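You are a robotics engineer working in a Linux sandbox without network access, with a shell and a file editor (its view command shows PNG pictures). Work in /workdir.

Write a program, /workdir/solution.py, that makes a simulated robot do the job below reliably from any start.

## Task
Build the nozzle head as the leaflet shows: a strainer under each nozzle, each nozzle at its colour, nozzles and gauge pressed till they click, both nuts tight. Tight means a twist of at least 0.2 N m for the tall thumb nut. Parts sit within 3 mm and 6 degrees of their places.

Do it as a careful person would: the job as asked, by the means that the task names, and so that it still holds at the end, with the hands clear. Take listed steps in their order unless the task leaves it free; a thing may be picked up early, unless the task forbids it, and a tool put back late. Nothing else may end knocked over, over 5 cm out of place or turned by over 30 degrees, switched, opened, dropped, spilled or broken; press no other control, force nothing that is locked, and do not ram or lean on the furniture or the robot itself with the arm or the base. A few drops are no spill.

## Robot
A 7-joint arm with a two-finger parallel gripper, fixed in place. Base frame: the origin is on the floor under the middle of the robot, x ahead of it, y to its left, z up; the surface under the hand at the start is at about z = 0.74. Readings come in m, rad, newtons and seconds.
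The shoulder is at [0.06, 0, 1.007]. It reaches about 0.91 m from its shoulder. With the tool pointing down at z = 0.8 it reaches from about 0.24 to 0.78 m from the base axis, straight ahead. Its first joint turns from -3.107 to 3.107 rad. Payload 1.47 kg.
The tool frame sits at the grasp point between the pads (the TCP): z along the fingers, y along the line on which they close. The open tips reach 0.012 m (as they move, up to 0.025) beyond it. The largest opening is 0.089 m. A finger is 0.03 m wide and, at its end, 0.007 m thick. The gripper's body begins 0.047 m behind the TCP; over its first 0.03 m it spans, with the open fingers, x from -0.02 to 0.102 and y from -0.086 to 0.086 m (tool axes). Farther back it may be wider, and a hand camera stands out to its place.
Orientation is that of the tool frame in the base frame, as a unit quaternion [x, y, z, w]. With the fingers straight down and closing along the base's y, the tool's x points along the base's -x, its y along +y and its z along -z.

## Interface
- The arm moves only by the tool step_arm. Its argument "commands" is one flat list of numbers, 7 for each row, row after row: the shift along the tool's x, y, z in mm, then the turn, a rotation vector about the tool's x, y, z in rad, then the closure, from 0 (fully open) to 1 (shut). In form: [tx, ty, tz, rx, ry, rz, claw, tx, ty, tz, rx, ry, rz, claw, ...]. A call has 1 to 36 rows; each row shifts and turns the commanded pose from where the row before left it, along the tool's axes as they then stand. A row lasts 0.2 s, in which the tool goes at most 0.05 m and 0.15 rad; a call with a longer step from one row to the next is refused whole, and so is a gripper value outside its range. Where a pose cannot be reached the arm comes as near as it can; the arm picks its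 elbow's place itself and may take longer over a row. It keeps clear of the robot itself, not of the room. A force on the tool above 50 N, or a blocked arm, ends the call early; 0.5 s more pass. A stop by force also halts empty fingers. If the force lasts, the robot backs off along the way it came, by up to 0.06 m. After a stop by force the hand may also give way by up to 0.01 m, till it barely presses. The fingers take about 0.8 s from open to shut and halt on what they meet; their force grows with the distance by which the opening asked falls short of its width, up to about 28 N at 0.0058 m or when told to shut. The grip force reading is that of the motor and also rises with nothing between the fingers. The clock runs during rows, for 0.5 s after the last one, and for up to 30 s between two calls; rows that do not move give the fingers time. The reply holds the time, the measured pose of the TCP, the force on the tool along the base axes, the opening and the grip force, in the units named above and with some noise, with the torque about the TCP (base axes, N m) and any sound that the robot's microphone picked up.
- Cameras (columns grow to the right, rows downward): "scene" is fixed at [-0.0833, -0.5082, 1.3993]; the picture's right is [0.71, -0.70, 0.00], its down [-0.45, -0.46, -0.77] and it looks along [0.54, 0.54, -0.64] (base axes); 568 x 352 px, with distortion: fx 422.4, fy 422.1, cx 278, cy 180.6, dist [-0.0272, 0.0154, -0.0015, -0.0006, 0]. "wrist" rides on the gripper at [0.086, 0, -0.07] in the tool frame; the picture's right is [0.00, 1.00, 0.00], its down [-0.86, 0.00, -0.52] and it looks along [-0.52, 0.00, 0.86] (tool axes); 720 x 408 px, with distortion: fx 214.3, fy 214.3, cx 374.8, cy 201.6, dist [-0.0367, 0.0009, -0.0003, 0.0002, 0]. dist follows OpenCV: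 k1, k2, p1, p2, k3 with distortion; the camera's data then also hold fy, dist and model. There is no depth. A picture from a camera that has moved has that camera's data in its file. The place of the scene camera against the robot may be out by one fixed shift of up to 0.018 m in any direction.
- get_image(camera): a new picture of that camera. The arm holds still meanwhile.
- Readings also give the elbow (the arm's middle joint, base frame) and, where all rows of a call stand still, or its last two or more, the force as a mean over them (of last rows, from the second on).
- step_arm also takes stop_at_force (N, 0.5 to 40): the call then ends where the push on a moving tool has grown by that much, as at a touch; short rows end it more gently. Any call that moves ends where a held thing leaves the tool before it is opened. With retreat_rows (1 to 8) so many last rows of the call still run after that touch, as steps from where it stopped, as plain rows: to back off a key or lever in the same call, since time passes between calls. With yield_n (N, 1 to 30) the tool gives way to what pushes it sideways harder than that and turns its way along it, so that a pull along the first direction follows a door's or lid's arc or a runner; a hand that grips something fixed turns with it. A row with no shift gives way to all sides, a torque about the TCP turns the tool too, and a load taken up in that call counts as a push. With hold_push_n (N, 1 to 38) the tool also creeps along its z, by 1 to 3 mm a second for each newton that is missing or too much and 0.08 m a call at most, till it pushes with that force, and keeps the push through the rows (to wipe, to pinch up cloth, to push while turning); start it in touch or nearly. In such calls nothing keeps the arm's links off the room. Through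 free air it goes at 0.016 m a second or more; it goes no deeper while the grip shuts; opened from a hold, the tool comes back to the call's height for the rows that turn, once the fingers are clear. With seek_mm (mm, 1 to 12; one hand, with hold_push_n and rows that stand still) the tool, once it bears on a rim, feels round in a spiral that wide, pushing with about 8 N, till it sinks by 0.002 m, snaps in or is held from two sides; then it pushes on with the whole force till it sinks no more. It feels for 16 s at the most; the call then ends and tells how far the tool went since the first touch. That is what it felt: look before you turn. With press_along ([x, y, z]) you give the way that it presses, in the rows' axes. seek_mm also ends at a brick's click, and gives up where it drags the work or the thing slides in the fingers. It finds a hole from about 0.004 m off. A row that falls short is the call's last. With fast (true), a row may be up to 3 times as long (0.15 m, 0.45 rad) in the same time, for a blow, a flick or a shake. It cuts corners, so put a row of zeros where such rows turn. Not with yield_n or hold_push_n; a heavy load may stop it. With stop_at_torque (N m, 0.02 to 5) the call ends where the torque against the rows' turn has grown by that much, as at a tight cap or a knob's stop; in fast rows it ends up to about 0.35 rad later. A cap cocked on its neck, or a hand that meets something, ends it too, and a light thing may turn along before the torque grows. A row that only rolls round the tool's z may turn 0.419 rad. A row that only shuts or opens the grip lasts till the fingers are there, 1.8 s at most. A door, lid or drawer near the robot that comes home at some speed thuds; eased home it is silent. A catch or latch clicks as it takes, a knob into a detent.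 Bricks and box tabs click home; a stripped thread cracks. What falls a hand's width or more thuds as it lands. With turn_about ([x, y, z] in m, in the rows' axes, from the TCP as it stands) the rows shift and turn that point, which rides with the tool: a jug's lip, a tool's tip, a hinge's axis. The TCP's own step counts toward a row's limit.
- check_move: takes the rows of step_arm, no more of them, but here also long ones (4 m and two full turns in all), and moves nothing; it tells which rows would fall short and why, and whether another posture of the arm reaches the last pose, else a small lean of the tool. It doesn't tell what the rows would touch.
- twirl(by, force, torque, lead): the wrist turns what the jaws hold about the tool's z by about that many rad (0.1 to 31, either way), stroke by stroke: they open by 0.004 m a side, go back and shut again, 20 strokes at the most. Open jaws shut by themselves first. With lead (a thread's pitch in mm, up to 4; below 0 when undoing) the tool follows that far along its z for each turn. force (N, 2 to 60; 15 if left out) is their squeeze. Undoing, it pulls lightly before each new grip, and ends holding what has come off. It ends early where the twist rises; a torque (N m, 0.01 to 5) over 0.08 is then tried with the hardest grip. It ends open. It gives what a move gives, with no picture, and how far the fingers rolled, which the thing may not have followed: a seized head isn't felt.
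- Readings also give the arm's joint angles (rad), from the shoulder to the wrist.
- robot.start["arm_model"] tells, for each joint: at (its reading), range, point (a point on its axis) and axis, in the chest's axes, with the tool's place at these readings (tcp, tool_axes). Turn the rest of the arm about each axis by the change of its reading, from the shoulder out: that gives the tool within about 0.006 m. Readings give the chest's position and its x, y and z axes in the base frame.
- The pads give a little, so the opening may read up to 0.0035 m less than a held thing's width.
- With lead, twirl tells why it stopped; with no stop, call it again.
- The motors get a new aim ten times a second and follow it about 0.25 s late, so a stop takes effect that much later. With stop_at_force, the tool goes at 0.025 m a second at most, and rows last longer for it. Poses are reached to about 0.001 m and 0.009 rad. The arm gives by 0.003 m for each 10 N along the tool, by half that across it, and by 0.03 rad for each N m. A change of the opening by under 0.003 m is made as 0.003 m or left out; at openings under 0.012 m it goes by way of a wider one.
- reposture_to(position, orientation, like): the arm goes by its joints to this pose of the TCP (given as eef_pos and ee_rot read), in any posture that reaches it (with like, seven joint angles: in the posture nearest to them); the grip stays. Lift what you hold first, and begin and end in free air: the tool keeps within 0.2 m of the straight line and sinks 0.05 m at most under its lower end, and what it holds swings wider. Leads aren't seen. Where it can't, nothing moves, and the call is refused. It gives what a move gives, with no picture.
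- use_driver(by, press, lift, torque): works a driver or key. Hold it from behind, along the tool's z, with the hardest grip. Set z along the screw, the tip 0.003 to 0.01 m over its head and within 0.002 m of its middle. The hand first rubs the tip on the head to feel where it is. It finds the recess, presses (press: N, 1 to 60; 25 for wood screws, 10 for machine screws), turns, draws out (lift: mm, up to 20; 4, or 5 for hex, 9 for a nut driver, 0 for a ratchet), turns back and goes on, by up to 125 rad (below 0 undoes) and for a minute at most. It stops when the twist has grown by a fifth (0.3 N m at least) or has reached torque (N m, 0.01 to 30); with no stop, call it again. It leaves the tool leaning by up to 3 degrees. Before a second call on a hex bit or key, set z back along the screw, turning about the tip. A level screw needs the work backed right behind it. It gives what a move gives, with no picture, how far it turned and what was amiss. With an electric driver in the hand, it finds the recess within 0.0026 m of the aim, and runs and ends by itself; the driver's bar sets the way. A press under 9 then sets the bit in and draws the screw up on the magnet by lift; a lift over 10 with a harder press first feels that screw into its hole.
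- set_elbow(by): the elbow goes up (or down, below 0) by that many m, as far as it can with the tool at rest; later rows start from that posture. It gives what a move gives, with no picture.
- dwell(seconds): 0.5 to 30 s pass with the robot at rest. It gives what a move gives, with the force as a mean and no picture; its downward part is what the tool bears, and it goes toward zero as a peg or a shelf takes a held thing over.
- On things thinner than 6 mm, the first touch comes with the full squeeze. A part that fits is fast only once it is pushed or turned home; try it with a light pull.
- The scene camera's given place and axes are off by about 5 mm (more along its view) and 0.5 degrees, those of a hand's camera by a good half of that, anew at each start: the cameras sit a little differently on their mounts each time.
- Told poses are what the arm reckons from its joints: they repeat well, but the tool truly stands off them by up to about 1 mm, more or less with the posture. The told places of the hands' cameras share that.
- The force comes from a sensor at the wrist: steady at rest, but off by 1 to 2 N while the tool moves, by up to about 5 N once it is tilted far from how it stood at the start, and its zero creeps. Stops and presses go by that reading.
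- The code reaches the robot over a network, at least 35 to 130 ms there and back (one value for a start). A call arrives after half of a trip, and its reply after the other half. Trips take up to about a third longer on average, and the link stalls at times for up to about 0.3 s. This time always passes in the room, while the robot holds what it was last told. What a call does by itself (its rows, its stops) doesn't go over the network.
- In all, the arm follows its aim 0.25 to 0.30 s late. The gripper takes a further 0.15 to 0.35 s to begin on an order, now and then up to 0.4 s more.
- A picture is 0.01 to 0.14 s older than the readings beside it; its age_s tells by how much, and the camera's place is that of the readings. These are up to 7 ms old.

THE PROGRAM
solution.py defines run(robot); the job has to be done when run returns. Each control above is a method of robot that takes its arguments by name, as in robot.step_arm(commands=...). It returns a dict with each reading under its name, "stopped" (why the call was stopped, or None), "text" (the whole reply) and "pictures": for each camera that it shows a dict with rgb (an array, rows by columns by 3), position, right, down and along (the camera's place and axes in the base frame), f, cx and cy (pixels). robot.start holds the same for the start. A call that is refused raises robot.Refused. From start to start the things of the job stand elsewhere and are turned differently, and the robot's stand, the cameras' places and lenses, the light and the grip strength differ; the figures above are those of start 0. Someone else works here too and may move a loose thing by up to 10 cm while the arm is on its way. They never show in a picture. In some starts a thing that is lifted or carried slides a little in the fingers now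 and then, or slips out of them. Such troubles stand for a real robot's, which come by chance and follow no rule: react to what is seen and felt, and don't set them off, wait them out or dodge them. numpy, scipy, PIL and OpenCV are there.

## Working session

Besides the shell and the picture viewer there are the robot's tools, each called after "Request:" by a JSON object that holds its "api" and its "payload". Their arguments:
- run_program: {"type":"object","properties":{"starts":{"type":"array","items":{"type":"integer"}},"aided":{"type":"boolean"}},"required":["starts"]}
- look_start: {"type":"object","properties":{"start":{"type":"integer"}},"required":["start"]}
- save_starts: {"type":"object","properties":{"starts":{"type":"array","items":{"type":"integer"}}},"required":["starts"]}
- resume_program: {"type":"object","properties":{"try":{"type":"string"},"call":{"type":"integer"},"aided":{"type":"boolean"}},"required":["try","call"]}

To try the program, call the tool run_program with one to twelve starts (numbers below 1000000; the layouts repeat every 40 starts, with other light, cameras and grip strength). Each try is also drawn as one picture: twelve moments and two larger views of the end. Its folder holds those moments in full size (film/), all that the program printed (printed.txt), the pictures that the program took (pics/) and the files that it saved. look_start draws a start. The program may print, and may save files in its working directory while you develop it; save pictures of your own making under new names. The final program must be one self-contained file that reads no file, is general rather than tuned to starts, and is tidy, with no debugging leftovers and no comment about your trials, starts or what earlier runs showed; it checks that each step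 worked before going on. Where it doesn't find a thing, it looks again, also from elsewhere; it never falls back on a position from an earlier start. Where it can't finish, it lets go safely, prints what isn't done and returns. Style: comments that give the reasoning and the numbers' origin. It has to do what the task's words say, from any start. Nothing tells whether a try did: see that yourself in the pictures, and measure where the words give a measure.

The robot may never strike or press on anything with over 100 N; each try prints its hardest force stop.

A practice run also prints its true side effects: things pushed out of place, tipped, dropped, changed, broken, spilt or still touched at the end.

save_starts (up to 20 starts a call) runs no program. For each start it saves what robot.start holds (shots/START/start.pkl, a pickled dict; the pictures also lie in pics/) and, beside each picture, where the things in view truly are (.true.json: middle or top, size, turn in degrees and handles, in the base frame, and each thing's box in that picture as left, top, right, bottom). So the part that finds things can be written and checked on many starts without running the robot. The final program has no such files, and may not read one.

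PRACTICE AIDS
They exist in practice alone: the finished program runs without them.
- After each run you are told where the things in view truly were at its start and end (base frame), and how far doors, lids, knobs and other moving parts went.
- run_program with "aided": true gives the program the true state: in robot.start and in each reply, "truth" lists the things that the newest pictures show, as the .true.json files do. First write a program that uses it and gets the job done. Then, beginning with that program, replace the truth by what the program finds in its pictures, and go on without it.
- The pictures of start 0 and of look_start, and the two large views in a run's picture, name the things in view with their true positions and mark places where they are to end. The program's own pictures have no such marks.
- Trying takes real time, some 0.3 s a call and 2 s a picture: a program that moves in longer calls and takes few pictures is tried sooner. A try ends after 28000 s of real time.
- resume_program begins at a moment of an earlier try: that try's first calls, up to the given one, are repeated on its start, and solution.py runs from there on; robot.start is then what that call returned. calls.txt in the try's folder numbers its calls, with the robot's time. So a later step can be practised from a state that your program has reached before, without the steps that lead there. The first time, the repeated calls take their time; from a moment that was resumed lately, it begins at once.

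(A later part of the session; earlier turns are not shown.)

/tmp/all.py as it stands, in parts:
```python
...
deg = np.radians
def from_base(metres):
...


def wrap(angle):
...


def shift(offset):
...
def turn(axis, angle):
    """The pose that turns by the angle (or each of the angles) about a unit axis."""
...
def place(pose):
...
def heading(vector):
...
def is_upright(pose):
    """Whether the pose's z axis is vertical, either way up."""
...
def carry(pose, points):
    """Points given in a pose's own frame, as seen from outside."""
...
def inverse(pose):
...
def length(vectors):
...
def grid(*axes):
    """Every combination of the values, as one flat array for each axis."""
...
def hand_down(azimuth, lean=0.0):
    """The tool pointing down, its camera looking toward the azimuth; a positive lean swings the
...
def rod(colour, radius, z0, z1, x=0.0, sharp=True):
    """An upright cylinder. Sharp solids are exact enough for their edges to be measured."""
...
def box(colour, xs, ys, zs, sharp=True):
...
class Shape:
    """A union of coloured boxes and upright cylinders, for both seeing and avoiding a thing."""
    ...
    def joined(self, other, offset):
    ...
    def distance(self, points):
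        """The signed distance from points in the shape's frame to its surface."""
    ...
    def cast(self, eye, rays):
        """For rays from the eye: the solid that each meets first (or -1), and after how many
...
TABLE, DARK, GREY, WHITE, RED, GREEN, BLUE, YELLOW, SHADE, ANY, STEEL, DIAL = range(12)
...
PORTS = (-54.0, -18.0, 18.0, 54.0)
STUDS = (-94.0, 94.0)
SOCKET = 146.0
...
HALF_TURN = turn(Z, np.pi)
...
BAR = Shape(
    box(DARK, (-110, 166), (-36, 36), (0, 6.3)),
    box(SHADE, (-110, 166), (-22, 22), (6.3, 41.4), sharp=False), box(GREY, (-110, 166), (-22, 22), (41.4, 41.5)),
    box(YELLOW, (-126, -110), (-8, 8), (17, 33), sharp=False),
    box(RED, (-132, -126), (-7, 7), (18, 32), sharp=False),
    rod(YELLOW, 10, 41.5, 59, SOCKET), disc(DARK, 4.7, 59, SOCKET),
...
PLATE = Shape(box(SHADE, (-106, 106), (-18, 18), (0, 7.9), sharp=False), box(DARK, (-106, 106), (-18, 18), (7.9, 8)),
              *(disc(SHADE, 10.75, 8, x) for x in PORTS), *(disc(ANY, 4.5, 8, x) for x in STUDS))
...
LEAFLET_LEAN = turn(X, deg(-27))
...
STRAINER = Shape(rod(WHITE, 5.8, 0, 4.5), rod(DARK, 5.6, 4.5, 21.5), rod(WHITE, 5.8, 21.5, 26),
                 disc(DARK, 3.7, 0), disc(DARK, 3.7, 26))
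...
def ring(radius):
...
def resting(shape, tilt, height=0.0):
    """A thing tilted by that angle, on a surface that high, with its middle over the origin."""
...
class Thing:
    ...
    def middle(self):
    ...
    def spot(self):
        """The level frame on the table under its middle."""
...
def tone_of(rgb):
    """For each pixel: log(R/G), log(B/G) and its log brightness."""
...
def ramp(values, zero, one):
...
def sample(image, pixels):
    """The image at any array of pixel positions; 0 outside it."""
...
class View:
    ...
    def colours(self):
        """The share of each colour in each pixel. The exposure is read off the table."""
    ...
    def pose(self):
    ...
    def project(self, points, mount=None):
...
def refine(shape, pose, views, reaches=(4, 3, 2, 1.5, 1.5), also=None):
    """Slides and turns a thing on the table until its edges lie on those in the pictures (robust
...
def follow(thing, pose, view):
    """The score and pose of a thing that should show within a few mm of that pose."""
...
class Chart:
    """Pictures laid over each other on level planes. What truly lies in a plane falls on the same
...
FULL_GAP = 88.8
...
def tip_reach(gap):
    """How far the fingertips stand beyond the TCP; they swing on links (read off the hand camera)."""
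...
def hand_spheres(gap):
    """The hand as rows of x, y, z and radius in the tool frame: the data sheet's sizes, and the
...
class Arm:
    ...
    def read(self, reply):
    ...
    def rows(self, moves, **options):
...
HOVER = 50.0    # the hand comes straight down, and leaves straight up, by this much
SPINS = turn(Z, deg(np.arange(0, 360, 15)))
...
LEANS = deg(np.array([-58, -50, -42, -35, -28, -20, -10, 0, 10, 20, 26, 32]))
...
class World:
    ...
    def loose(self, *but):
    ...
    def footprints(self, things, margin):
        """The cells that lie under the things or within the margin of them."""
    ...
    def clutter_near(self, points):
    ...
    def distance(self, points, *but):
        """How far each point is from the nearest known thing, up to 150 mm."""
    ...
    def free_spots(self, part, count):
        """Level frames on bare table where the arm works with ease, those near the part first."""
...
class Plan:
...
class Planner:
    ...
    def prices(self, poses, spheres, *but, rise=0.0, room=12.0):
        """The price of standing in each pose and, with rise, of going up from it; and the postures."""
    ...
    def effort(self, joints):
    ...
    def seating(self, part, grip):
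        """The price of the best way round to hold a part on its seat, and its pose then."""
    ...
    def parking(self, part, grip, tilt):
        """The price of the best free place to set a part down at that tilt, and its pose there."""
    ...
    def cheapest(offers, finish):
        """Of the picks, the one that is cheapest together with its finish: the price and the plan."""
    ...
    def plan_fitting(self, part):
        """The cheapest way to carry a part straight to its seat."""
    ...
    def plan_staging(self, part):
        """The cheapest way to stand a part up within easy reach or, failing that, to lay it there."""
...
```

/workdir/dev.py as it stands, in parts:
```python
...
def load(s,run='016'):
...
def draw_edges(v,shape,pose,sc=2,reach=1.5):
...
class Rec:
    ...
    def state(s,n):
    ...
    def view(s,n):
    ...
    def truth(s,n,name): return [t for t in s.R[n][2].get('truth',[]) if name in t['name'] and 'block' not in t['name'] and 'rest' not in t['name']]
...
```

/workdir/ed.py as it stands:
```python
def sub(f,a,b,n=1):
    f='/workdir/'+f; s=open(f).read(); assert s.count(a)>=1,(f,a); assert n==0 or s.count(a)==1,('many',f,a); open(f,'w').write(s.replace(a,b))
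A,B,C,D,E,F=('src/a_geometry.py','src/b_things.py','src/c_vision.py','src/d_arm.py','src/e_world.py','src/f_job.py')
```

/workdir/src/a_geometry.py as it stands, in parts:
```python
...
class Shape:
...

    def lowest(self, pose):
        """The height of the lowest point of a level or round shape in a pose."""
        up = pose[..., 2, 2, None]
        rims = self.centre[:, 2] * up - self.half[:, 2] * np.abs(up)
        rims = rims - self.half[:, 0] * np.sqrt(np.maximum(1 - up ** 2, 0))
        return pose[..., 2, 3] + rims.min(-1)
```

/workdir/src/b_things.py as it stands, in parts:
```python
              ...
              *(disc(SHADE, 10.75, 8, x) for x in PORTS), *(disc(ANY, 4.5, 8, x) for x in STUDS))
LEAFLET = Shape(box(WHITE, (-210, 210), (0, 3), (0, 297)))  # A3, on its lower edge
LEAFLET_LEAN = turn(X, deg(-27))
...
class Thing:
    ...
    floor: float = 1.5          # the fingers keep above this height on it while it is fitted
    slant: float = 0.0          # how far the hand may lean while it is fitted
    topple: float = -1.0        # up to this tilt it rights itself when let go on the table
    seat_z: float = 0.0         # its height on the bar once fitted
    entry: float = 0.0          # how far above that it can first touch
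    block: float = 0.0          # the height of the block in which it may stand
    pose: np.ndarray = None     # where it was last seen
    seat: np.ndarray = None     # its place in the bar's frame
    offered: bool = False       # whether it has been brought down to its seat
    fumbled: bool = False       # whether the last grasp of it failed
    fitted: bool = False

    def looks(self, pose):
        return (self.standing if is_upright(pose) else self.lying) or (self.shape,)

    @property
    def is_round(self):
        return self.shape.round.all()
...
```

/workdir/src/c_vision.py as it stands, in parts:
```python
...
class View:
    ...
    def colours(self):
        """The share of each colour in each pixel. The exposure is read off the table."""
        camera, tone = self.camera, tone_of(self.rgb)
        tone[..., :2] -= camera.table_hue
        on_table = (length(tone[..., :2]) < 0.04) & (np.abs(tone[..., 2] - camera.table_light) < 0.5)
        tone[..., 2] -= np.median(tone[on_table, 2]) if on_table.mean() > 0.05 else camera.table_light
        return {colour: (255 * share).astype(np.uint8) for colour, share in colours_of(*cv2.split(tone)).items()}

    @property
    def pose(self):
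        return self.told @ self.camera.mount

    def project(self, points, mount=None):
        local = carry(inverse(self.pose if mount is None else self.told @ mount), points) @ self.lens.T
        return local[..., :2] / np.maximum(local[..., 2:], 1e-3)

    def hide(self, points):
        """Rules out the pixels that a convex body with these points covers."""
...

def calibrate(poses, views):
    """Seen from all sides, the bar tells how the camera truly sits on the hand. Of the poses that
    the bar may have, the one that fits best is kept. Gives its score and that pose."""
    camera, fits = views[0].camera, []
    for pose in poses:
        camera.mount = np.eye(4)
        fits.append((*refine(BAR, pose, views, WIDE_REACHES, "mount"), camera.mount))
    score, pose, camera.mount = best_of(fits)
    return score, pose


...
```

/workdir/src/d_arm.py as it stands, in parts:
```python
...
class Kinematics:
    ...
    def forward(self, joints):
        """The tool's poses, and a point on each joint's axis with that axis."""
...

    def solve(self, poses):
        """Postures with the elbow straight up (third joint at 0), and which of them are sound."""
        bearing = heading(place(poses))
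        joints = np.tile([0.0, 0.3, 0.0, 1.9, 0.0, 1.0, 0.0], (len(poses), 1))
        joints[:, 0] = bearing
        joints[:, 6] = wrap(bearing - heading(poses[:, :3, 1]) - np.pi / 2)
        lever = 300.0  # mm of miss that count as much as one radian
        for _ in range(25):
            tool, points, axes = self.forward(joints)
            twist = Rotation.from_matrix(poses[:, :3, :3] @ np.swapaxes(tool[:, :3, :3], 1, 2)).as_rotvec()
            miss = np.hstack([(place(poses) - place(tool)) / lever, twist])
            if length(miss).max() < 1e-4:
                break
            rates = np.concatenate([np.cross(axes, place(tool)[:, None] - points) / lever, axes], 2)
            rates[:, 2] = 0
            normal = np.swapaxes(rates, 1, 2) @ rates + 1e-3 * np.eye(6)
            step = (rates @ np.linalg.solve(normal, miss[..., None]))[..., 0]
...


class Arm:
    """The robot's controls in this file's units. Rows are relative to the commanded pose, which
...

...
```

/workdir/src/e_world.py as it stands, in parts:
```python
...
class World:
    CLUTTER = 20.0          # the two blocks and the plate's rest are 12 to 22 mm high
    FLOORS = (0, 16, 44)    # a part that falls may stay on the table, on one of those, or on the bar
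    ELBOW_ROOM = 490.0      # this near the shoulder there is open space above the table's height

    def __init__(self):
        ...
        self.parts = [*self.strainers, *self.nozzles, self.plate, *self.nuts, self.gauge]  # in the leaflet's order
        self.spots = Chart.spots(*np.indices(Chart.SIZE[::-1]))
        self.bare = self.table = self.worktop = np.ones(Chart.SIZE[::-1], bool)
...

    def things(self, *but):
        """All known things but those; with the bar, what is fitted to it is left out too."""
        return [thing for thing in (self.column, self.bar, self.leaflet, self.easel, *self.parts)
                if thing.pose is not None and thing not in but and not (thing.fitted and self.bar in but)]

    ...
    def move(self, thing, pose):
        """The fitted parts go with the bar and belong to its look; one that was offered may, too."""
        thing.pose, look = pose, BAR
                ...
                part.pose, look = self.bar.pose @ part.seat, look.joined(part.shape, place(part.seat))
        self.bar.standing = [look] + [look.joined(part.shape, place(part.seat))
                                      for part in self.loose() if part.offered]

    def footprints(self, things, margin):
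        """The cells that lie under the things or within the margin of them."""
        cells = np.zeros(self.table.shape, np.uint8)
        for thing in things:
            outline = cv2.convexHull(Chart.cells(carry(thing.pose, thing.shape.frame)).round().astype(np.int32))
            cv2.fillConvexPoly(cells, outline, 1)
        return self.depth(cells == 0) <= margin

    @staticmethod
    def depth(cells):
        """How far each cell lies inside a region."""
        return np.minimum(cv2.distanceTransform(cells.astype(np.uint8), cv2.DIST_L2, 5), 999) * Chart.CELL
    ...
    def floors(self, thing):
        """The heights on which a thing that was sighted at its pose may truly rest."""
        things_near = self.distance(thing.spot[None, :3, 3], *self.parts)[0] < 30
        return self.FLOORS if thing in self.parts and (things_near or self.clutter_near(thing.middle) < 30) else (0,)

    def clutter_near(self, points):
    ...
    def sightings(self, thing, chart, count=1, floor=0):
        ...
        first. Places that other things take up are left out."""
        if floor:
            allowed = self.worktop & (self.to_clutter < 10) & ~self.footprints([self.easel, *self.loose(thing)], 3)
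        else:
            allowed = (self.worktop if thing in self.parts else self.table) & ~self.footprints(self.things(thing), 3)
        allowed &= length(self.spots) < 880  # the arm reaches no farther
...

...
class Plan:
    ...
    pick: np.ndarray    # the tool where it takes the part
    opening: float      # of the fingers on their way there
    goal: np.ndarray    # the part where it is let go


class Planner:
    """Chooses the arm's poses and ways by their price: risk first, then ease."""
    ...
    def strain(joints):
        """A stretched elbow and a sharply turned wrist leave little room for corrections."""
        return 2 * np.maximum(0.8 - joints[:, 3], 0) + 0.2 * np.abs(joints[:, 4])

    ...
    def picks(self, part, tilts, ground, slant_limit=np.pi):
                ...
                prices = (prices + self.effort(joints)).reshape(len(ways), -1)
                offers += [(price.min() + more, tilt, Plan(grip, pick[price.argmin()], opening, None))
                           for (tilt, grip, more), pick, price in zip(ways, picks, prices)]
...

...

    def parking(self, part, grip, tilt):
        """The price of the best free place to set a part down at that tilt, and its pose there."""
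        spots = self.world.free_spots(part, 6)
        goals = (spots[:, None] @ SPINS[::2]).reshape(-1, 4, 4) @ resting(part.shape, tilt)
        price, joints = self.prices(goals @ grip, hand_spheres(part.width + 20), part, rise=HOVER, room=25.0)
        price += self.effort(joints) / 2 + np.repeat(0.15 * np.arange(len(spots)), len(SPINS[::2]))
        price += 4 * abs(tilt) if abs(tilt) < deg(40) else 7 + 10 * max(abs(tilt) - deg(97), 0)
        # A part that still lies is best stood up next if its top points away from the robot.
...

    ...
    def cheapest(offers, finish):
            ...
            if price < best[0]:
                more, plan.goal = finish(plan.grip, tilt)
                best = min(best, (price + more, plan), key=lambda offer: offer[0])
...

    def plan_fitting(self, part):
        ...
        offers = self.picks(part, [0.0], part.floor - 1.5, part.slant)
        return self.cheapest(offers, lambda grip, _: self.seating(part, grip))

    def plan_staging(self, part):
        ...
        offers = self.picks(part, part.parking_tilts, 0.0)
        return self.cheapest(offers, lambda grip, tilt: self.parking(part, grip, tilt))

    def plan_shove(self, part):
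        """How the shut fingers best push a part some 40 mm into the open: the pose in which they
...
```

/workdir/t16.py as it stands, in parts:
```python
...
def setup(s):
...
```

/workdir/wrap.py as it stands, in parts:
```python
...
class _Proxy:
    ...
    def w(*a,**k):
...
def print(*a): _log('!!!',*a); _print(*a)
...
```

```bash
cd /workdir && cat > t66.py <<'E'
from dev import *
S=pickle.load(open('seats.pkl','rb')); w=World(); R={}; rows=[]; ims=[]
def look(h): return Shape(*PLATE.solids[:2],*(rod(ANY,11,0,35-h,x,sharp=False) for x in PORTS),*(rod(ANY,5,0,max(25-h,8.1),x,sharp=False) for x in STUDS))
L=look(0)
for run,n,kind,x,z,B in S:
    if kind!='plate': continue
    if run not in R: R={run:Rec(run)}
    r=R[run]; v=r.view(n); bs,Bf=follow(w.bar,B,v)
    if any(length(carry(inverse(B),from_base(t['centre'])[None])[0][1:]-[0,70])<15 for t in r.truth(n,'thumb')): continue
    p=w.plate; seat=Bf@shift([x,0,p.seat_z]); o=[]
    for h in np.arange(0,p.entry+3,4):
        a,q=refine(L,shift(h*Z)@seat,[v],(2,1.5,1.5)); o.append(a*(length((place(q)-place(seat))[:2])<2.5))
    rows.append((z is not None,run,n,z and round(z-52),np.round(o,2)))
    if z and len(ims)<12: ims.append(cv2.resize(draw_edges(v,L,refine(L,seat,[v],(2,1.5,1.5))[1]),(300,300)))
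for r in sorted(rows,key=lambda r:(r[0],r[4][0])): 
    if r[0] or r[4].max()>.15: print(*r)
while len(ims)%4: ims.append(0*ims[0])
cv2.imwrite('/tmp/a.png',np.vstack([np.hstack(ims[i:i+4]) for i in range(0,len(ims),4)]))
E
export OMP_NUM_THREADS=1 OPENBLAS_NUM_THREADS=1; time python t66.py
```

```text
True 024_start7 342 0 [0.   0.07 0.42 0.42 0.33 0.29 0.04 0.  ]
True 026_start23 364 20 [0.   0.   0.   0.   0.   0.   0.02 0.  ]
True 026_start23 373 20 [0.   0.   0.19 0.15 0.16 0.   0.   0.  ]
True 026_start23 394 20 [0.   0.   0.09 0.16 0.2  0.   0.05 0.  ]
True 026_start23 367 20 [0.02 0.01 0.   0.01 0.14 0.   0.1  0.02]
True 026_start23 383 20 [0.04 0.   0.04 0.26 0.17 0.   0.05 0.04]
True 026_start23 432 20 [0.07 0.12 0.   0.04 0.09 0.08 0.12 0.19]
True 026_start8 488 1 [ 0.08  0.    0.12  0.11  0.1   0.    0.   -0.  ]
True 026_start8 438 1 [ 0.09  0.06  0.   -0.   -0.   -0.    0.01  0.  ]
True 026_start8 452 1 [0.12 0.   0.   0.   0.01 0.03 0.   0.01]
True 026_start22 612 0 [0.24 0.   0.   0.   0.   0.   0.02 0.01]
True 026_start15 349 0 [ 0.28  0.25  0.    0.    0.    0.02 -0.    0.02]
True 026_start15 352 0 [ 0.31  0.    0.   -0.    0.    0.    0.    0.  ]
True 026_start9 462 0 [ 0.31  0.04 -0.    0.    0.03  0.07 -0.   -0.  ]
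True 026_start22 576 0 [0.37 0.   0.   0.   0.   0.   0.   0.  ]
True 026_start22 565 0 [0.43 0.   0.04 0.   0.   0.   0.04 0.  ]
True 025_start5 484 1 [0.52 0.39 0.36 0.   0.22 0.01 0.01 0.  ]
True 024_start33 368 0 [0.57 0.47 0.38 0.36 0.33 0.31 0.13 0.03]
True 026_start9 465 0 [0.57 0.   0.02 0.   0.   0.   0.   0.  ]
True 024_start36 445 0 [0.6  0.4  0.37 0.   0.   0.   0.   0.02]
True 024_start39 306 0 [ 0.6   0.    0.02 -0.    0.    0.    0.    0.  ]
True 026_start8 441 1 [ 0.64  0.49  0.    0.   -0.    0.    0.    0.02]
True 024_start26 332 1 [0.69 0.41 0.36 0.34 0.36 0.2  0.   0.02]
True 025_start7 428 1 [0.69 0.32 0.38 0.33 0.27 0.35 0.07 0.07]
True 024_start11 336 0 [0.7  0.44 0.33 0.32 0.33 0.29 0.26 0.01]
True 024_start20 363 0 [0.71 0.46 0.45 0.38 0.07 0.07 0.08 0.07]
True 024_start27 332 0 [0.71 0.44 0.34 0.34 0.23 0.3  0.06 0.06]
True 024_start28 409 1 [0.71 0.45 0.   0.   0.   0.07 0.07 0.01]
True 024_start39 303 0 [0.71 0.47 0.39 0.37 0.28 0.   0.07 0.07]
True 026_start21 442 0 [0.73 0.51 0.   0.   0.07 0.07 0.07 0.01]
real	0m40.439s
user	0m41.492s
sys	0m1.076s
```

View /tmp/a.png

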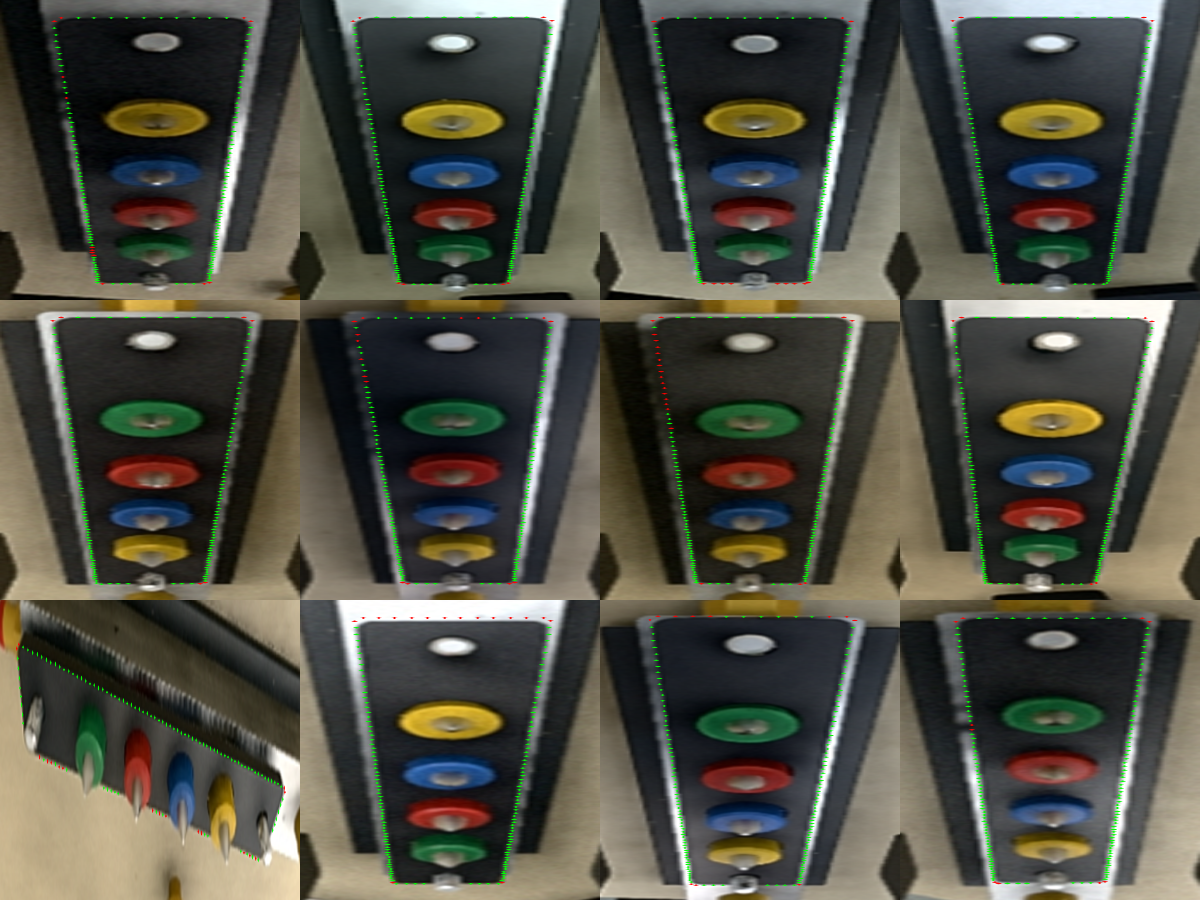

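```bash
cd /workdir && cat > t67.py <<'E'
from dev import *
import sys
def height_in_view(assembly,pose,part,view):
    heights=np.arange(0,part.entry+3,4)
    low,high=part.shape.low-2,part.shape.high+[2,2,part.entry]
    points=place(part.seat)+np.random.default_rng(0).uniform(low,high,(3000,3))
    pixels=view.project(carry(pose,points)); eye=place(inverse(pose)@view.pose)
    seen={c:sample(im,pixels)/255 for c,im in view.colours.items()}
    pale=1-np.max([seen[c] for c in (DARK,RED,GREEN,BLUE,YELLOW)],0)
    seen.update({SHADE:seen[DARK],GREY:pale,WHITE:pale,DIAL:pale,TABLE:pale})
    shares=np.array([seen.get(c,0.5+0*pale) for c in range(12)])
    drawings=[assembly]+[assembly.joined(part.shape,place(part.seat)+h*Z) for h in heights]
    agree=np.take_along_axis(shares,np.array([np.append(d.colour,TABLE)[d.cast(eye,points-eye)[0]] for d in drawings]),0)
    gain=(agree[1:]-agree[0])*(sample(view.past_hand,pixels)>254)
    b=gain.sum(1).argmax()
    return heights[b],gain[b].sum()/(np.abs(gain[b]).sum()+30)
S=pickle.load(open('seats.pkl','rb')); R={}; rows={}; last=None
for i,(run,n,kind,x,z,B) in enumerate(S):
    if kind=='strainer' and i%4: continue
    if run not in R: R={run:Rec(run)}; w=World()
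    r=R[run]; v=r.view(n); look=BAR; p={'thumb':w.nuts[0],'gauge':w.gauge,'plate':w.plate,'strainer':w.strainers[0]}[kind]
    P,g=r.state(n)
    if any(length(from_base(t['centre'])-place(P))<45 and t['centre'][2]>.815 for t in r.R[n][2]['truth']) and kind=='strainer': continue
    for t in r.R[n][2]['truth']:
        l=carry(inverse(B),from_base(t['centre'])[None])[0]
        q=[q for q in w.parts if q.name in t['name'] and 'block' not in t['name'] and 'rest' not in t['name']]
        if q and abs(l[1])<4 and abs(l[2]-q[0].seat_z-q[0].shape.middle[2])<2 and not (q[0].name==p.name and abs(l[0]-x)<9):
            look=look.joined(q[0].shape,np.array([min((*PORTS,*STUDS,SOCKET,0),key=lambda k:abs(k-l[0])),0,q[0].seat_z]))
    bs,Bf=refine(look,B,[v])
    if bs<.25: Bf=B
    p.seat=shift([x,0,p.seat_z]); h,lead=height_in_view(look,Bf,p,v)
    rows.setdefault((kind,z is not None),[]).append((round(float(lead),2),int(h),z and round(z-p.seat_z-p.shape.middle[2]),run[1:3]+'/'+run[9:],n))
for k,v in rows.items():
    v=sorted(v,reverse=not k[1]); print(k,len(v),'median',v[len(v)//2][0],v[:7])
    if k[1]: print('    wrong heights',[a for a in v if abs(a[1]-a[2])>3.5][:12])
E
export OMP_NUM_THREADS=1 OPENBLAS_NUM_THREADS=1; time python t67.py
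```

```text
('strainer', False) 134 median -0.88 [(0.03, 12, None, '26/12', 45), (-0.08, 12, None, '26/12', 110), (-0.09, 12, None, '26/12', 49), (-0.15, 12, None, '26/12', 47), (-0.19, 12, None, '26/12', 59), (-0.28, 8, None, '26/22', 195), (-0.3, 0, None, '26/8', 67)]
('strainer', True) 68 median 0.81 [(0.14, 0, 0, '26/16', 241), (0.19, 8, 0, '26/12', 182), (0.3, 0, 0, '26/16', 434), (0.35, 0, 0, '26/23', 135), (0.4, 0, 0, '26/16', 117), (0.44, 4, 0, '26/12', 132), (0.47, 0, 0, '26/16', 391)]
    wrong heights [(0.19, 8, 0, '26/12', 182), (0.44, 4, 0, '26/12', 132), (0.48, 4, 0, '26/12', 174), (0.72, 4, 0, '26/12', 172)]
('plate', False) 31 median 0.49 [(0.8, 28, None, '24/33', 354), (0.79, 28, None, '24/39', 289), (0.77, 28, None, '24/11', 323), (0.76, 28, None, '24/28', 398), (0.76, 28, None, '24/26', 317), (0.74, 28, None, '24/7', 328), (0.73, 28, None, '26/23', 357)]
('plate', True) 36 median 0.94 [(0.61, 0, 0, '26/15', 349), (0.62, 0, 1, '26/8', 441), (0.63, 0, 0, '26/9', 465), (0.63, 28, 20, '26/23', 364), (0.65, 16, 20, '26/23', 432), (0.67, 0, 0, '26/21', 463), (0.78, 28, 20, '26/23', 373)]
    wrong heights [(0.63, 28, 20, '26/23', 364), (0.65, 16, 20, '26/23', 432), (0.78, 28, 20, '26/23', 373), (0.85, 4, 0, '24/11', 336), (0.87, 8, 0, '24/27', 332), (0.89, 4, 0, '24/39', 303), (0.94, 8, 0, '24/36', 619), (0.97, 16, 20, '26/23', 367), (0.97, 16, 20, '26/23', 383), (0.97, 16, 20, '26/23', 394)]
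('thumb', False) 34 median -0.97 [(-0.6, 16, None, '26/23', 373), (-0.92, 16, None, '25/5', 498), (-0.92, 16, None, '24/36', 461), (-0.92, 16, None, '24/20', 378), (-0.94, 16, None, '25/7', 481), (-0.94, 16, None, '25/7', 442), (-0.94, 0, None, '26/22', 574)]
('thumb', True) 89 median 0.8 [(-0.92, 0, 0, '25/5', 581), (-0.82, 0, 0, '26/21', 537), (-0.06, 0, 0, '24/36', 506), (0.19, 8, 8, '25/7', 488), (0.61, 0, 0, '24/27', 409), (0.64, 0, 0, '25/7', 524), (0.69, 0, 0, '25/5', 628)]
    wrong heights [(0.74, 4, 0, '24/26', 428), (0.74, 4, 0, '25/5', 524), (0.76, 4, 0, '24/36', 471), (0.77, 12, 8, '25/5', 505), (0.78, 4, 0, '24/33', 398), (0.81, 4, 0, '26/21', 480), (0.82, 4, 0, '24/33', 464), (0.82, 12, 8, '26/21', 461), (0.87, 4, 0, '24/36', 550)]
('gauge', False) 70 median -0.81 [(0.88, 12, None, '25/5', 765), (0.86, 12, None, '24/27', 409), (0.85, 12, None, '24/28', 512), (0.85, 12, None, '24/26', 428), (0.83, 12, None, '24/20', 430), (0.3, 12, None, '25/7', 481), (0.27, 12, None, '24/28', 449)]
('gauge', True) 11 median 0.82 [(-0.31, 0, 1, '24/39', 383), (0.51, 0, 1, '24/39', 385), (0.74, 0, 1, '24/33', 464), (0.76, 0, 1, '24/11', 428), (0.77, 0, 1, '25/7', 531), (0.82, 0, 1, '26/21', 544), (0.87, 0, 1, '25/5', 772)]
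    wrong heights []
real	6m36.581s
user	6m38.590s
sys	0m3.173s
```

```bash
cd /workdir && cp -r src src_v4
python - <<'E'
from ed import *
# geometry: support function
sub(A,'''    def lowest(self, pose):
        """The height of the lowest point of a level or round shape in a pose."""
        up = pose[..., 2, 2, None]
        rims = self.centre[:, 2] * up - self.half[:, 2] * np.abs(up)
        rims = rims - self.half[:, 0] * np.sqrt(np.maximum(1 - up ** 2, 0))
        return pose[..., 2, 3] + rims.min(-1)
''','''    def extent(self, ways):
        """How far the shape stands out from its origin in each of these directions."""
        x, y, z = np.moveaxis(np.abs(ways[..., None, :]) * self.half, -1, 0)
        return (ways @ self.centre.T + np.where(self.round, np.hypot(x, y), x + y) + z).max(-1)

    def lowest(self, pose):
        return pose[..., 2, 3] - self.extent(-pose[..., 2, :3])
''')
sub(B,'''LEAFLET = Shape(''','''PLATE_ON_BAR = Shape(*PLATE.solids[:2], *(rod(ANY, 11, 0, 35, x, sharp=False) for x in PORTS),
                     *(rod(ANY, 5, 0, 25, x, sharp=False) for x in STUDS))  # its holes are filled
LEAFLET = Shape(''')
sub(B,'''    offered: bool = False       # whether it has been brought down to its seat
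''','''    offered: bool = False       # whether it has been brought down to its seat, or fell near the bar
''')
sub(B,'''    @property
    def is_round(self):''','''    def extent(self, ways):
        """How far it stands out from its middle in each of these directions."""
        ways = ways @ self.pose[:3, :3]
        return self.shape.extent(ways) - ways @ self.shape.middle

    @property
    def is_round(self):''')
sub(C,'''def calibrate(poses, views):''','''def seat_score(part, pose, view):
    """How well the picture shows a part on the bar in just that pose."""
    if part.shape is STRAINER:
        # An empty port has the same colours as a strainer's end. Only the strainer has its white ring
        # all round so small a hole, and at least twice as bright as that.
        ends = shift(np.stack(grid(*[np.arange(-1.5, 1.6, 0.5)] * 2, [26]), 1)) @ pose
        hole, rim = (tone_of(sample(view.rgb, view.project(carry(ends, np.c_[ring(radius), np.zeros(8)]))))[..., 2]
                     for radius in (2, 4.75))
        return part.sure * (rim - hole).min(1).max() / np.log(2)
    score, seen = follow(part, pose, view) if part.is_round else refine(PLATE_ON_BAR, pose, [view], (2, 1.5, 1.5))
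    return score * (length((place(seen) - place(pose))[:2]) < 2.5)


def calibrate(poses, views):''')

# world
sub(E,'''    FLOORS = (0, 16, 44)    # a part that falls may stay on the table, on one of those, or on the bar
''','''    FLOORS = (0, 16, 44)    # a part that falls may stay on the table, on one of those, or on the bar
''')
sub(E,'''        self.spots = Chart.spots(''','''        self.decoys = []  # taken for parts, but out of the hand's reach
        self.spots = Chart.spots(''')
sub(E,'''(self.column, self.bar, self.leaflet, self.easel, *self.parts)''','''(self.column, self.bar, self.leaflet, self.easel, *self.parts, *self.decoys)''')
sub(E,'''        """The fitted parts go with the bar and belong to its look; one that was offered may, too."""''',
'''        """The fitted parts go with the bar and belong to its look. One that was offered may hide
        whatever lies behind its way down."""''')
sub(E,'''        self.bar.standing = [look] + [look.joined(part.shape, place(part.seat))
                                      for part in self.loose() if part.offered]
''','''        self.bar.standing = [look]
        for part in self.loose():
            if part.offered:
                way = box(ANY, *zip(part.shape.low - 3 * (X + Y), part.shape.high + [3, 3, part.entry]), sharp=False)
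                self.bar.standing.append(look.joined(Shape(way), place(part.seat)))

    def twins(self, part):
        """The parts of its kind that are yet to be fitted."""
        return [twin for twin in self.parts if twin.name == part.name and not twin.fitted]

    def to_bar(self, thing):
        """How far a thing's middle is from the bar, seen from above."""
        return BAR.distance(carry(inverse(self.bar.pose), place(thing.spot)[None]))[0]
''')
sub(E,'''        things_near = self.distance(thing.spot[None, :3, 3], *self.parts)[0] < 30
        return self.FLOORS if thing in self.parts and (things_near or self.clutter_near(thing.middle) < 30) else (0,)
''','''        if thing not in self.parts:
            return self.FLOORS[:1]
        return self.FLOORS[:3 if self.to_bar(thing) < 30 else 2 if self.clutter_near(thing.middle) < 30 else 1]
''')
sub(E,'''        if floor:
            allowed = self.worktop & (self.to_clutter < 10) & ~self.footprints([self.easel, *self.loose(thing)], 3)
        else:''','''        if floor:
            allowed = self.footprints([self.bar], 10) if floor > self.CLUTTER else self.worktop & (self.to_clutter < 10)
            allowed &= ~self.footprints([self.easel, *self.loose(thing), *self.decoys], 3)
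        else:''')
sub(E,'''    opening: float      # of the fingers on their way there
    goal: np.ndarray    # the part where it is let go
''','''    opening: float      # of the fingers on their way there
    width: float        # of the part between the pads
    slack: float = 4.0  # how much less the opening may read then; the pads alone give by 3.5 mm
    goal: np.ndarray = None  # the part where it is let go
''')
sub(E,'Plan(grip, pick[price.argmin()], opening, None))','Plan(grip, pick[price.argmin()], opening, part.width))')
sub(E,'''    def parking(self, part, grip, tilt):
        """The price of the best free place to set a part down at that tilt, and its pose there."""
        spots = self.world.free_spots(part, 6)
        goals = (spots[:, None] @ SPINS[::2]).reshape(-1, 4, 4) @ resting(part.shape, tilt)
        price, joints = self.prices(goals @ grip, hand_spheres(part.width + 20), part, rise=HOVER, room=25.0)
''','''    def parking(self, part, plan, rest):
        """The price of the best free place to set a part down in that pose of rest, and its pose there."""
        spots, tilt = self.world.free_spots(part, 6), np.arccos(np.clip(rest[2, 2], -1, 1))
        goals = (spots[:, None] @ SPINS[::2]).reshape(-1, 4, 4) @ rest
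        price, joints = self.prices(goals @ plan.grip, hand_spheres(plan.width + 20), part, rise=HOVER, room=25.0)
''')
sub(E,'''        price += 4 * abs(tilt) if abs(tilt) < deg(40) else 7 + 10 * max(abs(tilt) - deg(97), 0)''','''        price += 4 * tilt if tilt < deg(40) else 7 + 10 * max(tilt - deg(97), 0)''')
sub(E,'more, plan.goal = finish(plan.grip, tilt)','more, plan.goal = finish(plan, tilt)')
sub(E,'lambda grip, _: self.seating(part, grip))','lambda plan, _: self.seating(part, plan.grip))')
sub(E,'lambda grip, tilt: self.parking(part, grip, tilt))','lambda plan, tilt: self.parking(part, plan, resting(part.shape, tilt)))')
s=open('/workdir/'+E).read(); i=s.index('    def plan_shove')
s=s[:i]+'''    def plan_pinch(self, part):
        """The cheapest way to take a part anyhow and put it down in the open just as it lies. One
        that has rolled up against a wall can only be taken by its ends, with the pads' corners."""
        lean, side, lift = grid(LEANS[2:], np.arange(-16.0, 17, 2), [1.5, 4, 7])
        height, offers = part.level + lift + 15 * np.abs(np.sin(lean)), []
        for frame in part.spot @ SPINS[::1 if part.is_round and is_upright(part.pose) else 6]:
            left, right = part.extent(np.outer([1, -1], frame[:3, 1]))
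            width, tips = left + right, np.stack([side, 0 * side + (left - right) / 2, height], 1)
            picks = frame @ shift(tips) @ hand_down(0, lean)
            x, _, z = carry(inverse(picks), part.middle[None])[:, 0].T
            missed = np.maximum(np.maximum(np.abs(x) - 15, z) + 3, 0)  # the pads should cover its middle, or nearly
            picks, more = (picks @ shift(-tip_reach(width) * Z))[missed < 6], (missed + np.abs(lean))[missed < 6]
            if width + 12 < FULL_GAP:
                price, joints = self.prices(picks, hand_spheres(width + 12), part, rise=HOVER, room=6.0)
                price += self.effort(joints) + more
                pick = picks[price.argmin()]
                # A part that lies askew is turned by the pads, and is then narrower.
                offers.append((price.min(), None, Plan(inverse(part.pose) @ pick, pick, width + 12, width, 0.4 * width)))
        rest = shift(-part.level * Z) @ inverse(part.spot) @ part.pose
        return self.cheapest(offers, lambda plan, _: self.parking(part, plan, rest))

    def plan_shove(self, part):
        """How the shut fingers best push a part a good way into the open: the pose in which they
        come down beside it and their move from there, or None. They may brush other loose parts."""
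        world, hand, stroke = self.world, hand_spheres(0), 25 + 0.6 * part.shape.radius
        bearing, facing, lean, back = grid(deg(np.arange(0, 360, 15 if part.is_round else 90)),
                                           deg(np.arange(0, 360, 90)), deg(np.array([-20, 0, 20])), [12, 22, 32])
        bearing += heading(part.spot[:3, 0])
        ways = turn(Z, bearing)[:, :3, 0]
        tips = place(part.spot) - part.extent(-ways)[:, None] * ways
        tips[:, 2] = part.level + 3 + 15 * np.abs(np.sin(lean))
        poses = shift(tips) @ hand_down(bearing + facing, lean) @ shift(-tip_reach(0) * Z)
        starts = shift(-back[:, None] * ways) @ poses
        price, joints = self.prices(starts, hand, rise=HOVER, room=8.0)
        price += self.effort(joints) + 2 * np.abs(lean) + back / 30 + np.abs(np.cos(facing))
        for ahead in np.linspace(0, stroke, 3):
            price += self.prices(shift(ahead * ways) @ poses, hand, *world.loose(), room=8.0)[0]
            front = part.middle + (ahead + part.extent(ways))[:, None] * ways
            room = np.minimum(world.distance(front, part), world.clutter_near(front))
            price += np.maximum(45 - room, 0) / 10
        best = price.argmin()
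        return (starts[best], (back[best] + stroke) * ways[best]) if np.isfinite(price[best]) else None
'''
open('/workdir/'+E,'w').write(s)
E
cat > t68.py <<'E'
from t16 import *
# parts rolled against the leaflet or the bar
for s in map(int,sys.argv[1:]):
    arm,w,pl=setup(s)
    if w.leaflet.pose is None: continue
    for p in w.parts: p.pose0,p.pose=p.pose,None
    for p,tilt in ((w.strainers[0],90),(w.nozzles[0],97),(w.nuts[0],73),(w.nuts[0],0)):
        out=[]
        for wall,xs in (('L',(-120,0,120)),('B',(0,)),('b',(0,))):
            for x in xs:
                F=w.leaflet.pose@inverse(LEAFLET_LEAN) if wall=='L' else w.bar.pose@(HALF_TURN if wall=='b' else np.eye(4))@shift(-36*Y)
                p.pose=F@shift(x*X)@resting(p.shape,deg(tilt)); e=p.extent(F[:3,1][None])[0]
                p.pose=shift(-(e*(.65 if wall=='L' and tilt else 1)+.3)*F[:3,1])@p.pose
                c,a=pl.plan_fitting(p); c2,b=pl.plan_staging(p) if a is None else (0,None)
                if a or b: out.append(f'{wall}{x}:'+('F%.0f'%c if a else 'S%.0f'%c2)); continue
                t0=time.time(); c3,q=pl.plan_pinch(p); sh=pl.plan_shove(p)
                out.append(f'{wall}{x}:'+(f'P{c3:.0f}(w{q.width:.0f},l{lean(q.pick)})' if q else 'noP')+('+sh' if sh else ''))
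        p.pose=None
        print(s,p.name[:5],tilt,' '.join(out),flush=True)
E
export OMP_NUM_THREADS=1 OPENBLAS_NUM_THREADS=1; time python t68.py 13 0 16 22
```

```text
13 strai 90 L-120:noP L0:noP L120:noP B0:P9(w26,l0) b0:P9(w26,l0)
13 red n 97 L-120:P10(w43,l-20) L0:noP L120:noP B0:P7(w43,l0)+sh b0:P8(w43,l10)+sh
13 thumb 73 L-120:P9(w31,l-20) L0:noP L120:noP B0:P7(w31,l0)+sh b0:P8(w31,l10)+sh
13 thumb 0 L-120:S5 L0:S13 L120:S6 B0:F3 b0:F3
0 strai 90 L-120:P12(w26,l-10) L0:noP L120:noP B0:P9(w26,l0)+sh b0:P9(w26,l0)+sh
0 red n 97 L-120:P8(w43,l-10) L0:noP L120:noP B0:P7(w43,l0)+sh b0:P7(w43,l0)+sh
0 thumb 73 L-120:P8(w31,l-10) L0:noP L120:noP B0:P7(w31,l0)+sh b0:P7(w31,l0)+sh
0 thumb 0 L-120:S4 L0:S13 L120:S13 B0:F3 b0:F3
16 strai 90 L-120:noP L0:noP L120:noP B0:P9(w26,l0)+sh b0:P9(w26,l0)+sh
16 red n 97 L-120:noP L0:noP L120:noP B0:P7(w43,l0)+sh b0:P7(w43,l0)+sh
16 thumb 73 L-120:noP L0:noP L120:noP B0:P7(w31,l0)+sh b0:P7(w31,l0)+sh
16 thumb 0 L-120:S6 L0:P2(w26,l-10) L120:S7 B0:F3 b0:F3
22 strai 90 L-120:P12(w26,l-10) L0:noP L120:noP B0:P9(w26,l0)+sh b0:P9(w26,l0)+sh
22 red n 97 L-120:P8(w43,l-10) L0:noP L120:noP B0:P7(w43,l0)+sh b0:P7(w43,l0)+sh
22 thumb 73 L-120:P8(w31,l-10) L0:noP L120:noP B0:P7(w31,l0)+sh b0:P7(w31,l0)+sh
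22 thumb 0 L-120:S4 L0:S13 L120:S13 B0:F3 b0:F3
real	3m6.938s
user	2m58.793s
sys	0m8.033s
```

```bash
cd /workdir && cat > t69.py <<'E'
from t16 import *
arm,w,pl=setup(13); K=arm.kinematics
print(K.limits.T)
import inspect as I, textwrap
src_=open('src/d_arm.py').read(); a=src_.index('    def solve'); b=src_.index('class Arm')
code=textwrap.dedent(src_[a:b]).replace('def solve(self, poses)','def solve2(self, poses, j3)').replace('        joints[:, 0] = bearing','').replace("joints[:, 0] = bearing","joints[:, 0] = bearing - 0.7*j3; joints[:,2]=j3")
exec(code)
for r in (500,620):
  for lean_ in (0,-15):
    for j3 in (0,.3,.6,.9):
        P=(shift([r,0,30])@hand_down(0.01,deg(lean_)))[None]; J,ok=solve2(K,P,j3); print(r,lean_,j3,J[0],ok,K.forward(J)[1][0,3])
E
python t69.py
```

```text
[[-3.05 -2.02 -3.05 -0.05 -3.05 -1.66 -3.05]
 [ 3.05  2.06  3.05  3.16  3.05  3.11  3.05]]
500 0 0 [ 0.    0.41  0.    2.12 -0.    0.6   3.13] [False] [165.45  -0.   514.38]
500 0 0.3 [-0.3   0.43  0.3   2.12 -0.22  0.62 -3.  ] [False] [165.25 -34.55 512.09]
500 0 0.6 [-0.59  0.5   0.6   2.11 -0.45  0.66 -2.83] [False] [164.53 -74.5  503.54]
500 0 0.9 [-0.86  0.64  0.9   2.08 -0.74  0.77 -2.65] [ True] [ 162.75 -126.56  481.63]
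500 -15 0 [ 0.    0.56  0.    1.83 -0.    1.01  3.13] [False] [200.85   0.19 486.62]
500 -15 0.3 [-0.26  0.59  0.3   1.83 -0.19  1.02 -3.02] [False] [200.79 -38.27 483.32]
500 -15 0.6 [-0.52  0.66  0.6   1.82 -0.4   1.07 -2.88] [False] [200.49 -80.68 471.62]
500 -15 0.9 [-0.75  0.81  0.9   1.79 -0.65  1.17 -2.72] [ True] [ 199.94 -130.14  444.95]
620 0 0 [ 0.    0.74  0.    1.56 -0.    0.84  3.13] [False] [236.93   0.   447.13]
620 0 0.3 [-0.24  0.77  0.3   1.55 -0.27  0.86 -2.99] [False] [236.77 -41.32 442.54]
620 0 0.6 [-0.46  0.85  0.6   1.53 -0.56  0.93 -2.83] [False] [236.32 -83.64 427.44]
620 0 0.9 [-0.65  1.    0.9   1.5  -0.85  1.06 -2.69] [ True] [ 235.57 -125.82  398.39]
620 -15 0 [ 0.    0.98  0.    1.09 -0.    1.33  3.13] [False] [273.07   0.25 385.44]
620 -15 0.3 [-0.17  1.01  0.3   1.09 -0.25  1.35 -3.03] [False] [273.15 -30.81 381.16]
620 -15 0.6 [-0.32  1.08  0.6   1.07 -0.51  1.4  -2.92] [False] [273.4  -60.19 368.13]
620 -15 0.9 [-0.45  1.19  0.9   1.05 -0.78  1.5  -2.82] [False] [273.84 -85.39 346.48]
```

```bash
cd /workdir && python - <<'E'
from ed import *
sub(D,'''        """Postures with the elbow straight up (third joint at 0), and which of them are sound."""
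        bearing = heading(place(poses))
        joints = np.tile([0.0, 0.3, 0.0, 1.9, 0.0, 1.0, 0.0], (len(poses), 1))
        joints[:, 0] = bearing
        joints[:, 6] = wrap(bearing - heading(poses[:, :3, 1]) - np.pi / 2)
''','''        """Postures for the poses, and which of them are sound. The elbow stays straight up (third
        joint at 0), except that it swings aside where the wrist cannot roll far enough."""
        bearing = heading(place(poses))
        roll = wrap(bearing - heading(poses[:, :3, 1]) - np.pi / 2)
        swing = -1.1 * np.sign(roll) * ramp(np.abs(roll), 2.7, np.pi)
        joints = np.tile([0.0, 0.3, 0.0, 1.9, 0.0, 1.0, 0.0], (len(poses), 1))
        joints[:, 0], joints[:, 2], joints[:, 6] = bearing - 0.8 * swing, swing, roll + 0.5 * swing
''')
sub(E,'''        """A stretched elbow and a sharply turned wrist leave little room for corrections."""
        return 2 * np.maximum(0.8 - joints[:, 3], 0) + 0.2 * np.abs(joints[:, 4])''','''        """A stretched or swung elbow and a sharply turned wrist leave little room for corrections."""
        return 2 * np.maximum(0.8 - joints[:, 3], 0) + 5 * np.abs(joints[:, 2]) + 0.2 * np.abs(joints[:, 4])''')
E
export OMP_NUM_THREADS=1 OPENBLAS_NUM_THREADS=1; (python t68.py 13 0 > /tmp/o1 &  python t68.py 16 22 > /tmp/o2; wait); cat /tmp/o1 /tmp/o2
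```

```text
13 strai 90 L-120:P15(w26,l0) L0:P17(w26,l0) L120:P15(w26,l0) B0:P9(w26,l0) b0:P9(w26,l10)
13 red n 97 L-120:P10(w43,l0) L0:P13(w43,l0) L120:P11(w43,l0) B0:P7(w43,l0)+sh b0:P8(w43,l10)+sh
13 thumb 73 L-120:P10(w31,l20) L0:P13(w31,l0) L120:P11(w31,l0) B0:P7(w31,l0)+sh b0:P8(w31,l10)+sh
13 thumb 0 L-120:F7 L0:F10 L120:F8 B0:F3 b0:F3
0 strai 90 L-120:P13(w26,l0) L0:P16(w26,l0) L120:P17(w26,l0) B0:P9(w26,l0)+sh b0:P9(w26,l0)+sh
0 red n 97 L-120:P9(w43,l0) L0:P12(w43,l0) L120:P13(w43,l0) B0:P7(w43,l0)+sh b0:P7(w43,l0)+sh
0 thumb 73 L-120:P9(w31,l0) L0:P12(w31,l0) L120:P13(w31,l0) B0:P7(w31,l0)+sh b0:P7(w31,l0)+sh
0 thumb 0 L-120:F6 L0:F8 L120:F9 B0:F3 b0:F3
16 strai 90 L-120:P15(w26,l0) L0:P17(w26,l0) L120:P14(w26,l0) B0:P9(w26,l0)+sh b0:P9(w26,l0)+sh
16 red n 97 L-120:P10(w43,l0) L0:P13(w43,l0) L120:P10(w43,l0) B0:P7(w43,l0)+sh b0:P7(w43,l0)+sh
16 thumb 73 L-120:P11(w31,l0) L0:P13(w31,l0) L120:P10(w31,l0) B0:P7(w31,l0)+sh b0:P7(w31,l0)+sh
16 thumb 0 L-120:F7 L0:F10 L120:F7 B0:F3 b0:F3
22 strai 90 L-120:P13(w26,l0) L0:P16(w26,l0) L120:P16(w26,l0) B0:P9(w26,l0)+sh b0:P9(w26,l0)+sh
22 red n 97 L-120:P9(w43,l0) L0:P12(w43,l0) L120:P12(w43,l0) B0:P7(w43,l0)+sh b0:P7(w43,l0)+sh
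22 thumb 73 L-120:P9(w31,l0) L0:P12(w31,l0) L120:P13(w31,l0) B0:P7(w31,l0)+sh b0:P7(w31,l0)+sh
22 thumb 0 L-120:F6 L0:F8 L120:F9 B0:F3 b0:F3
```

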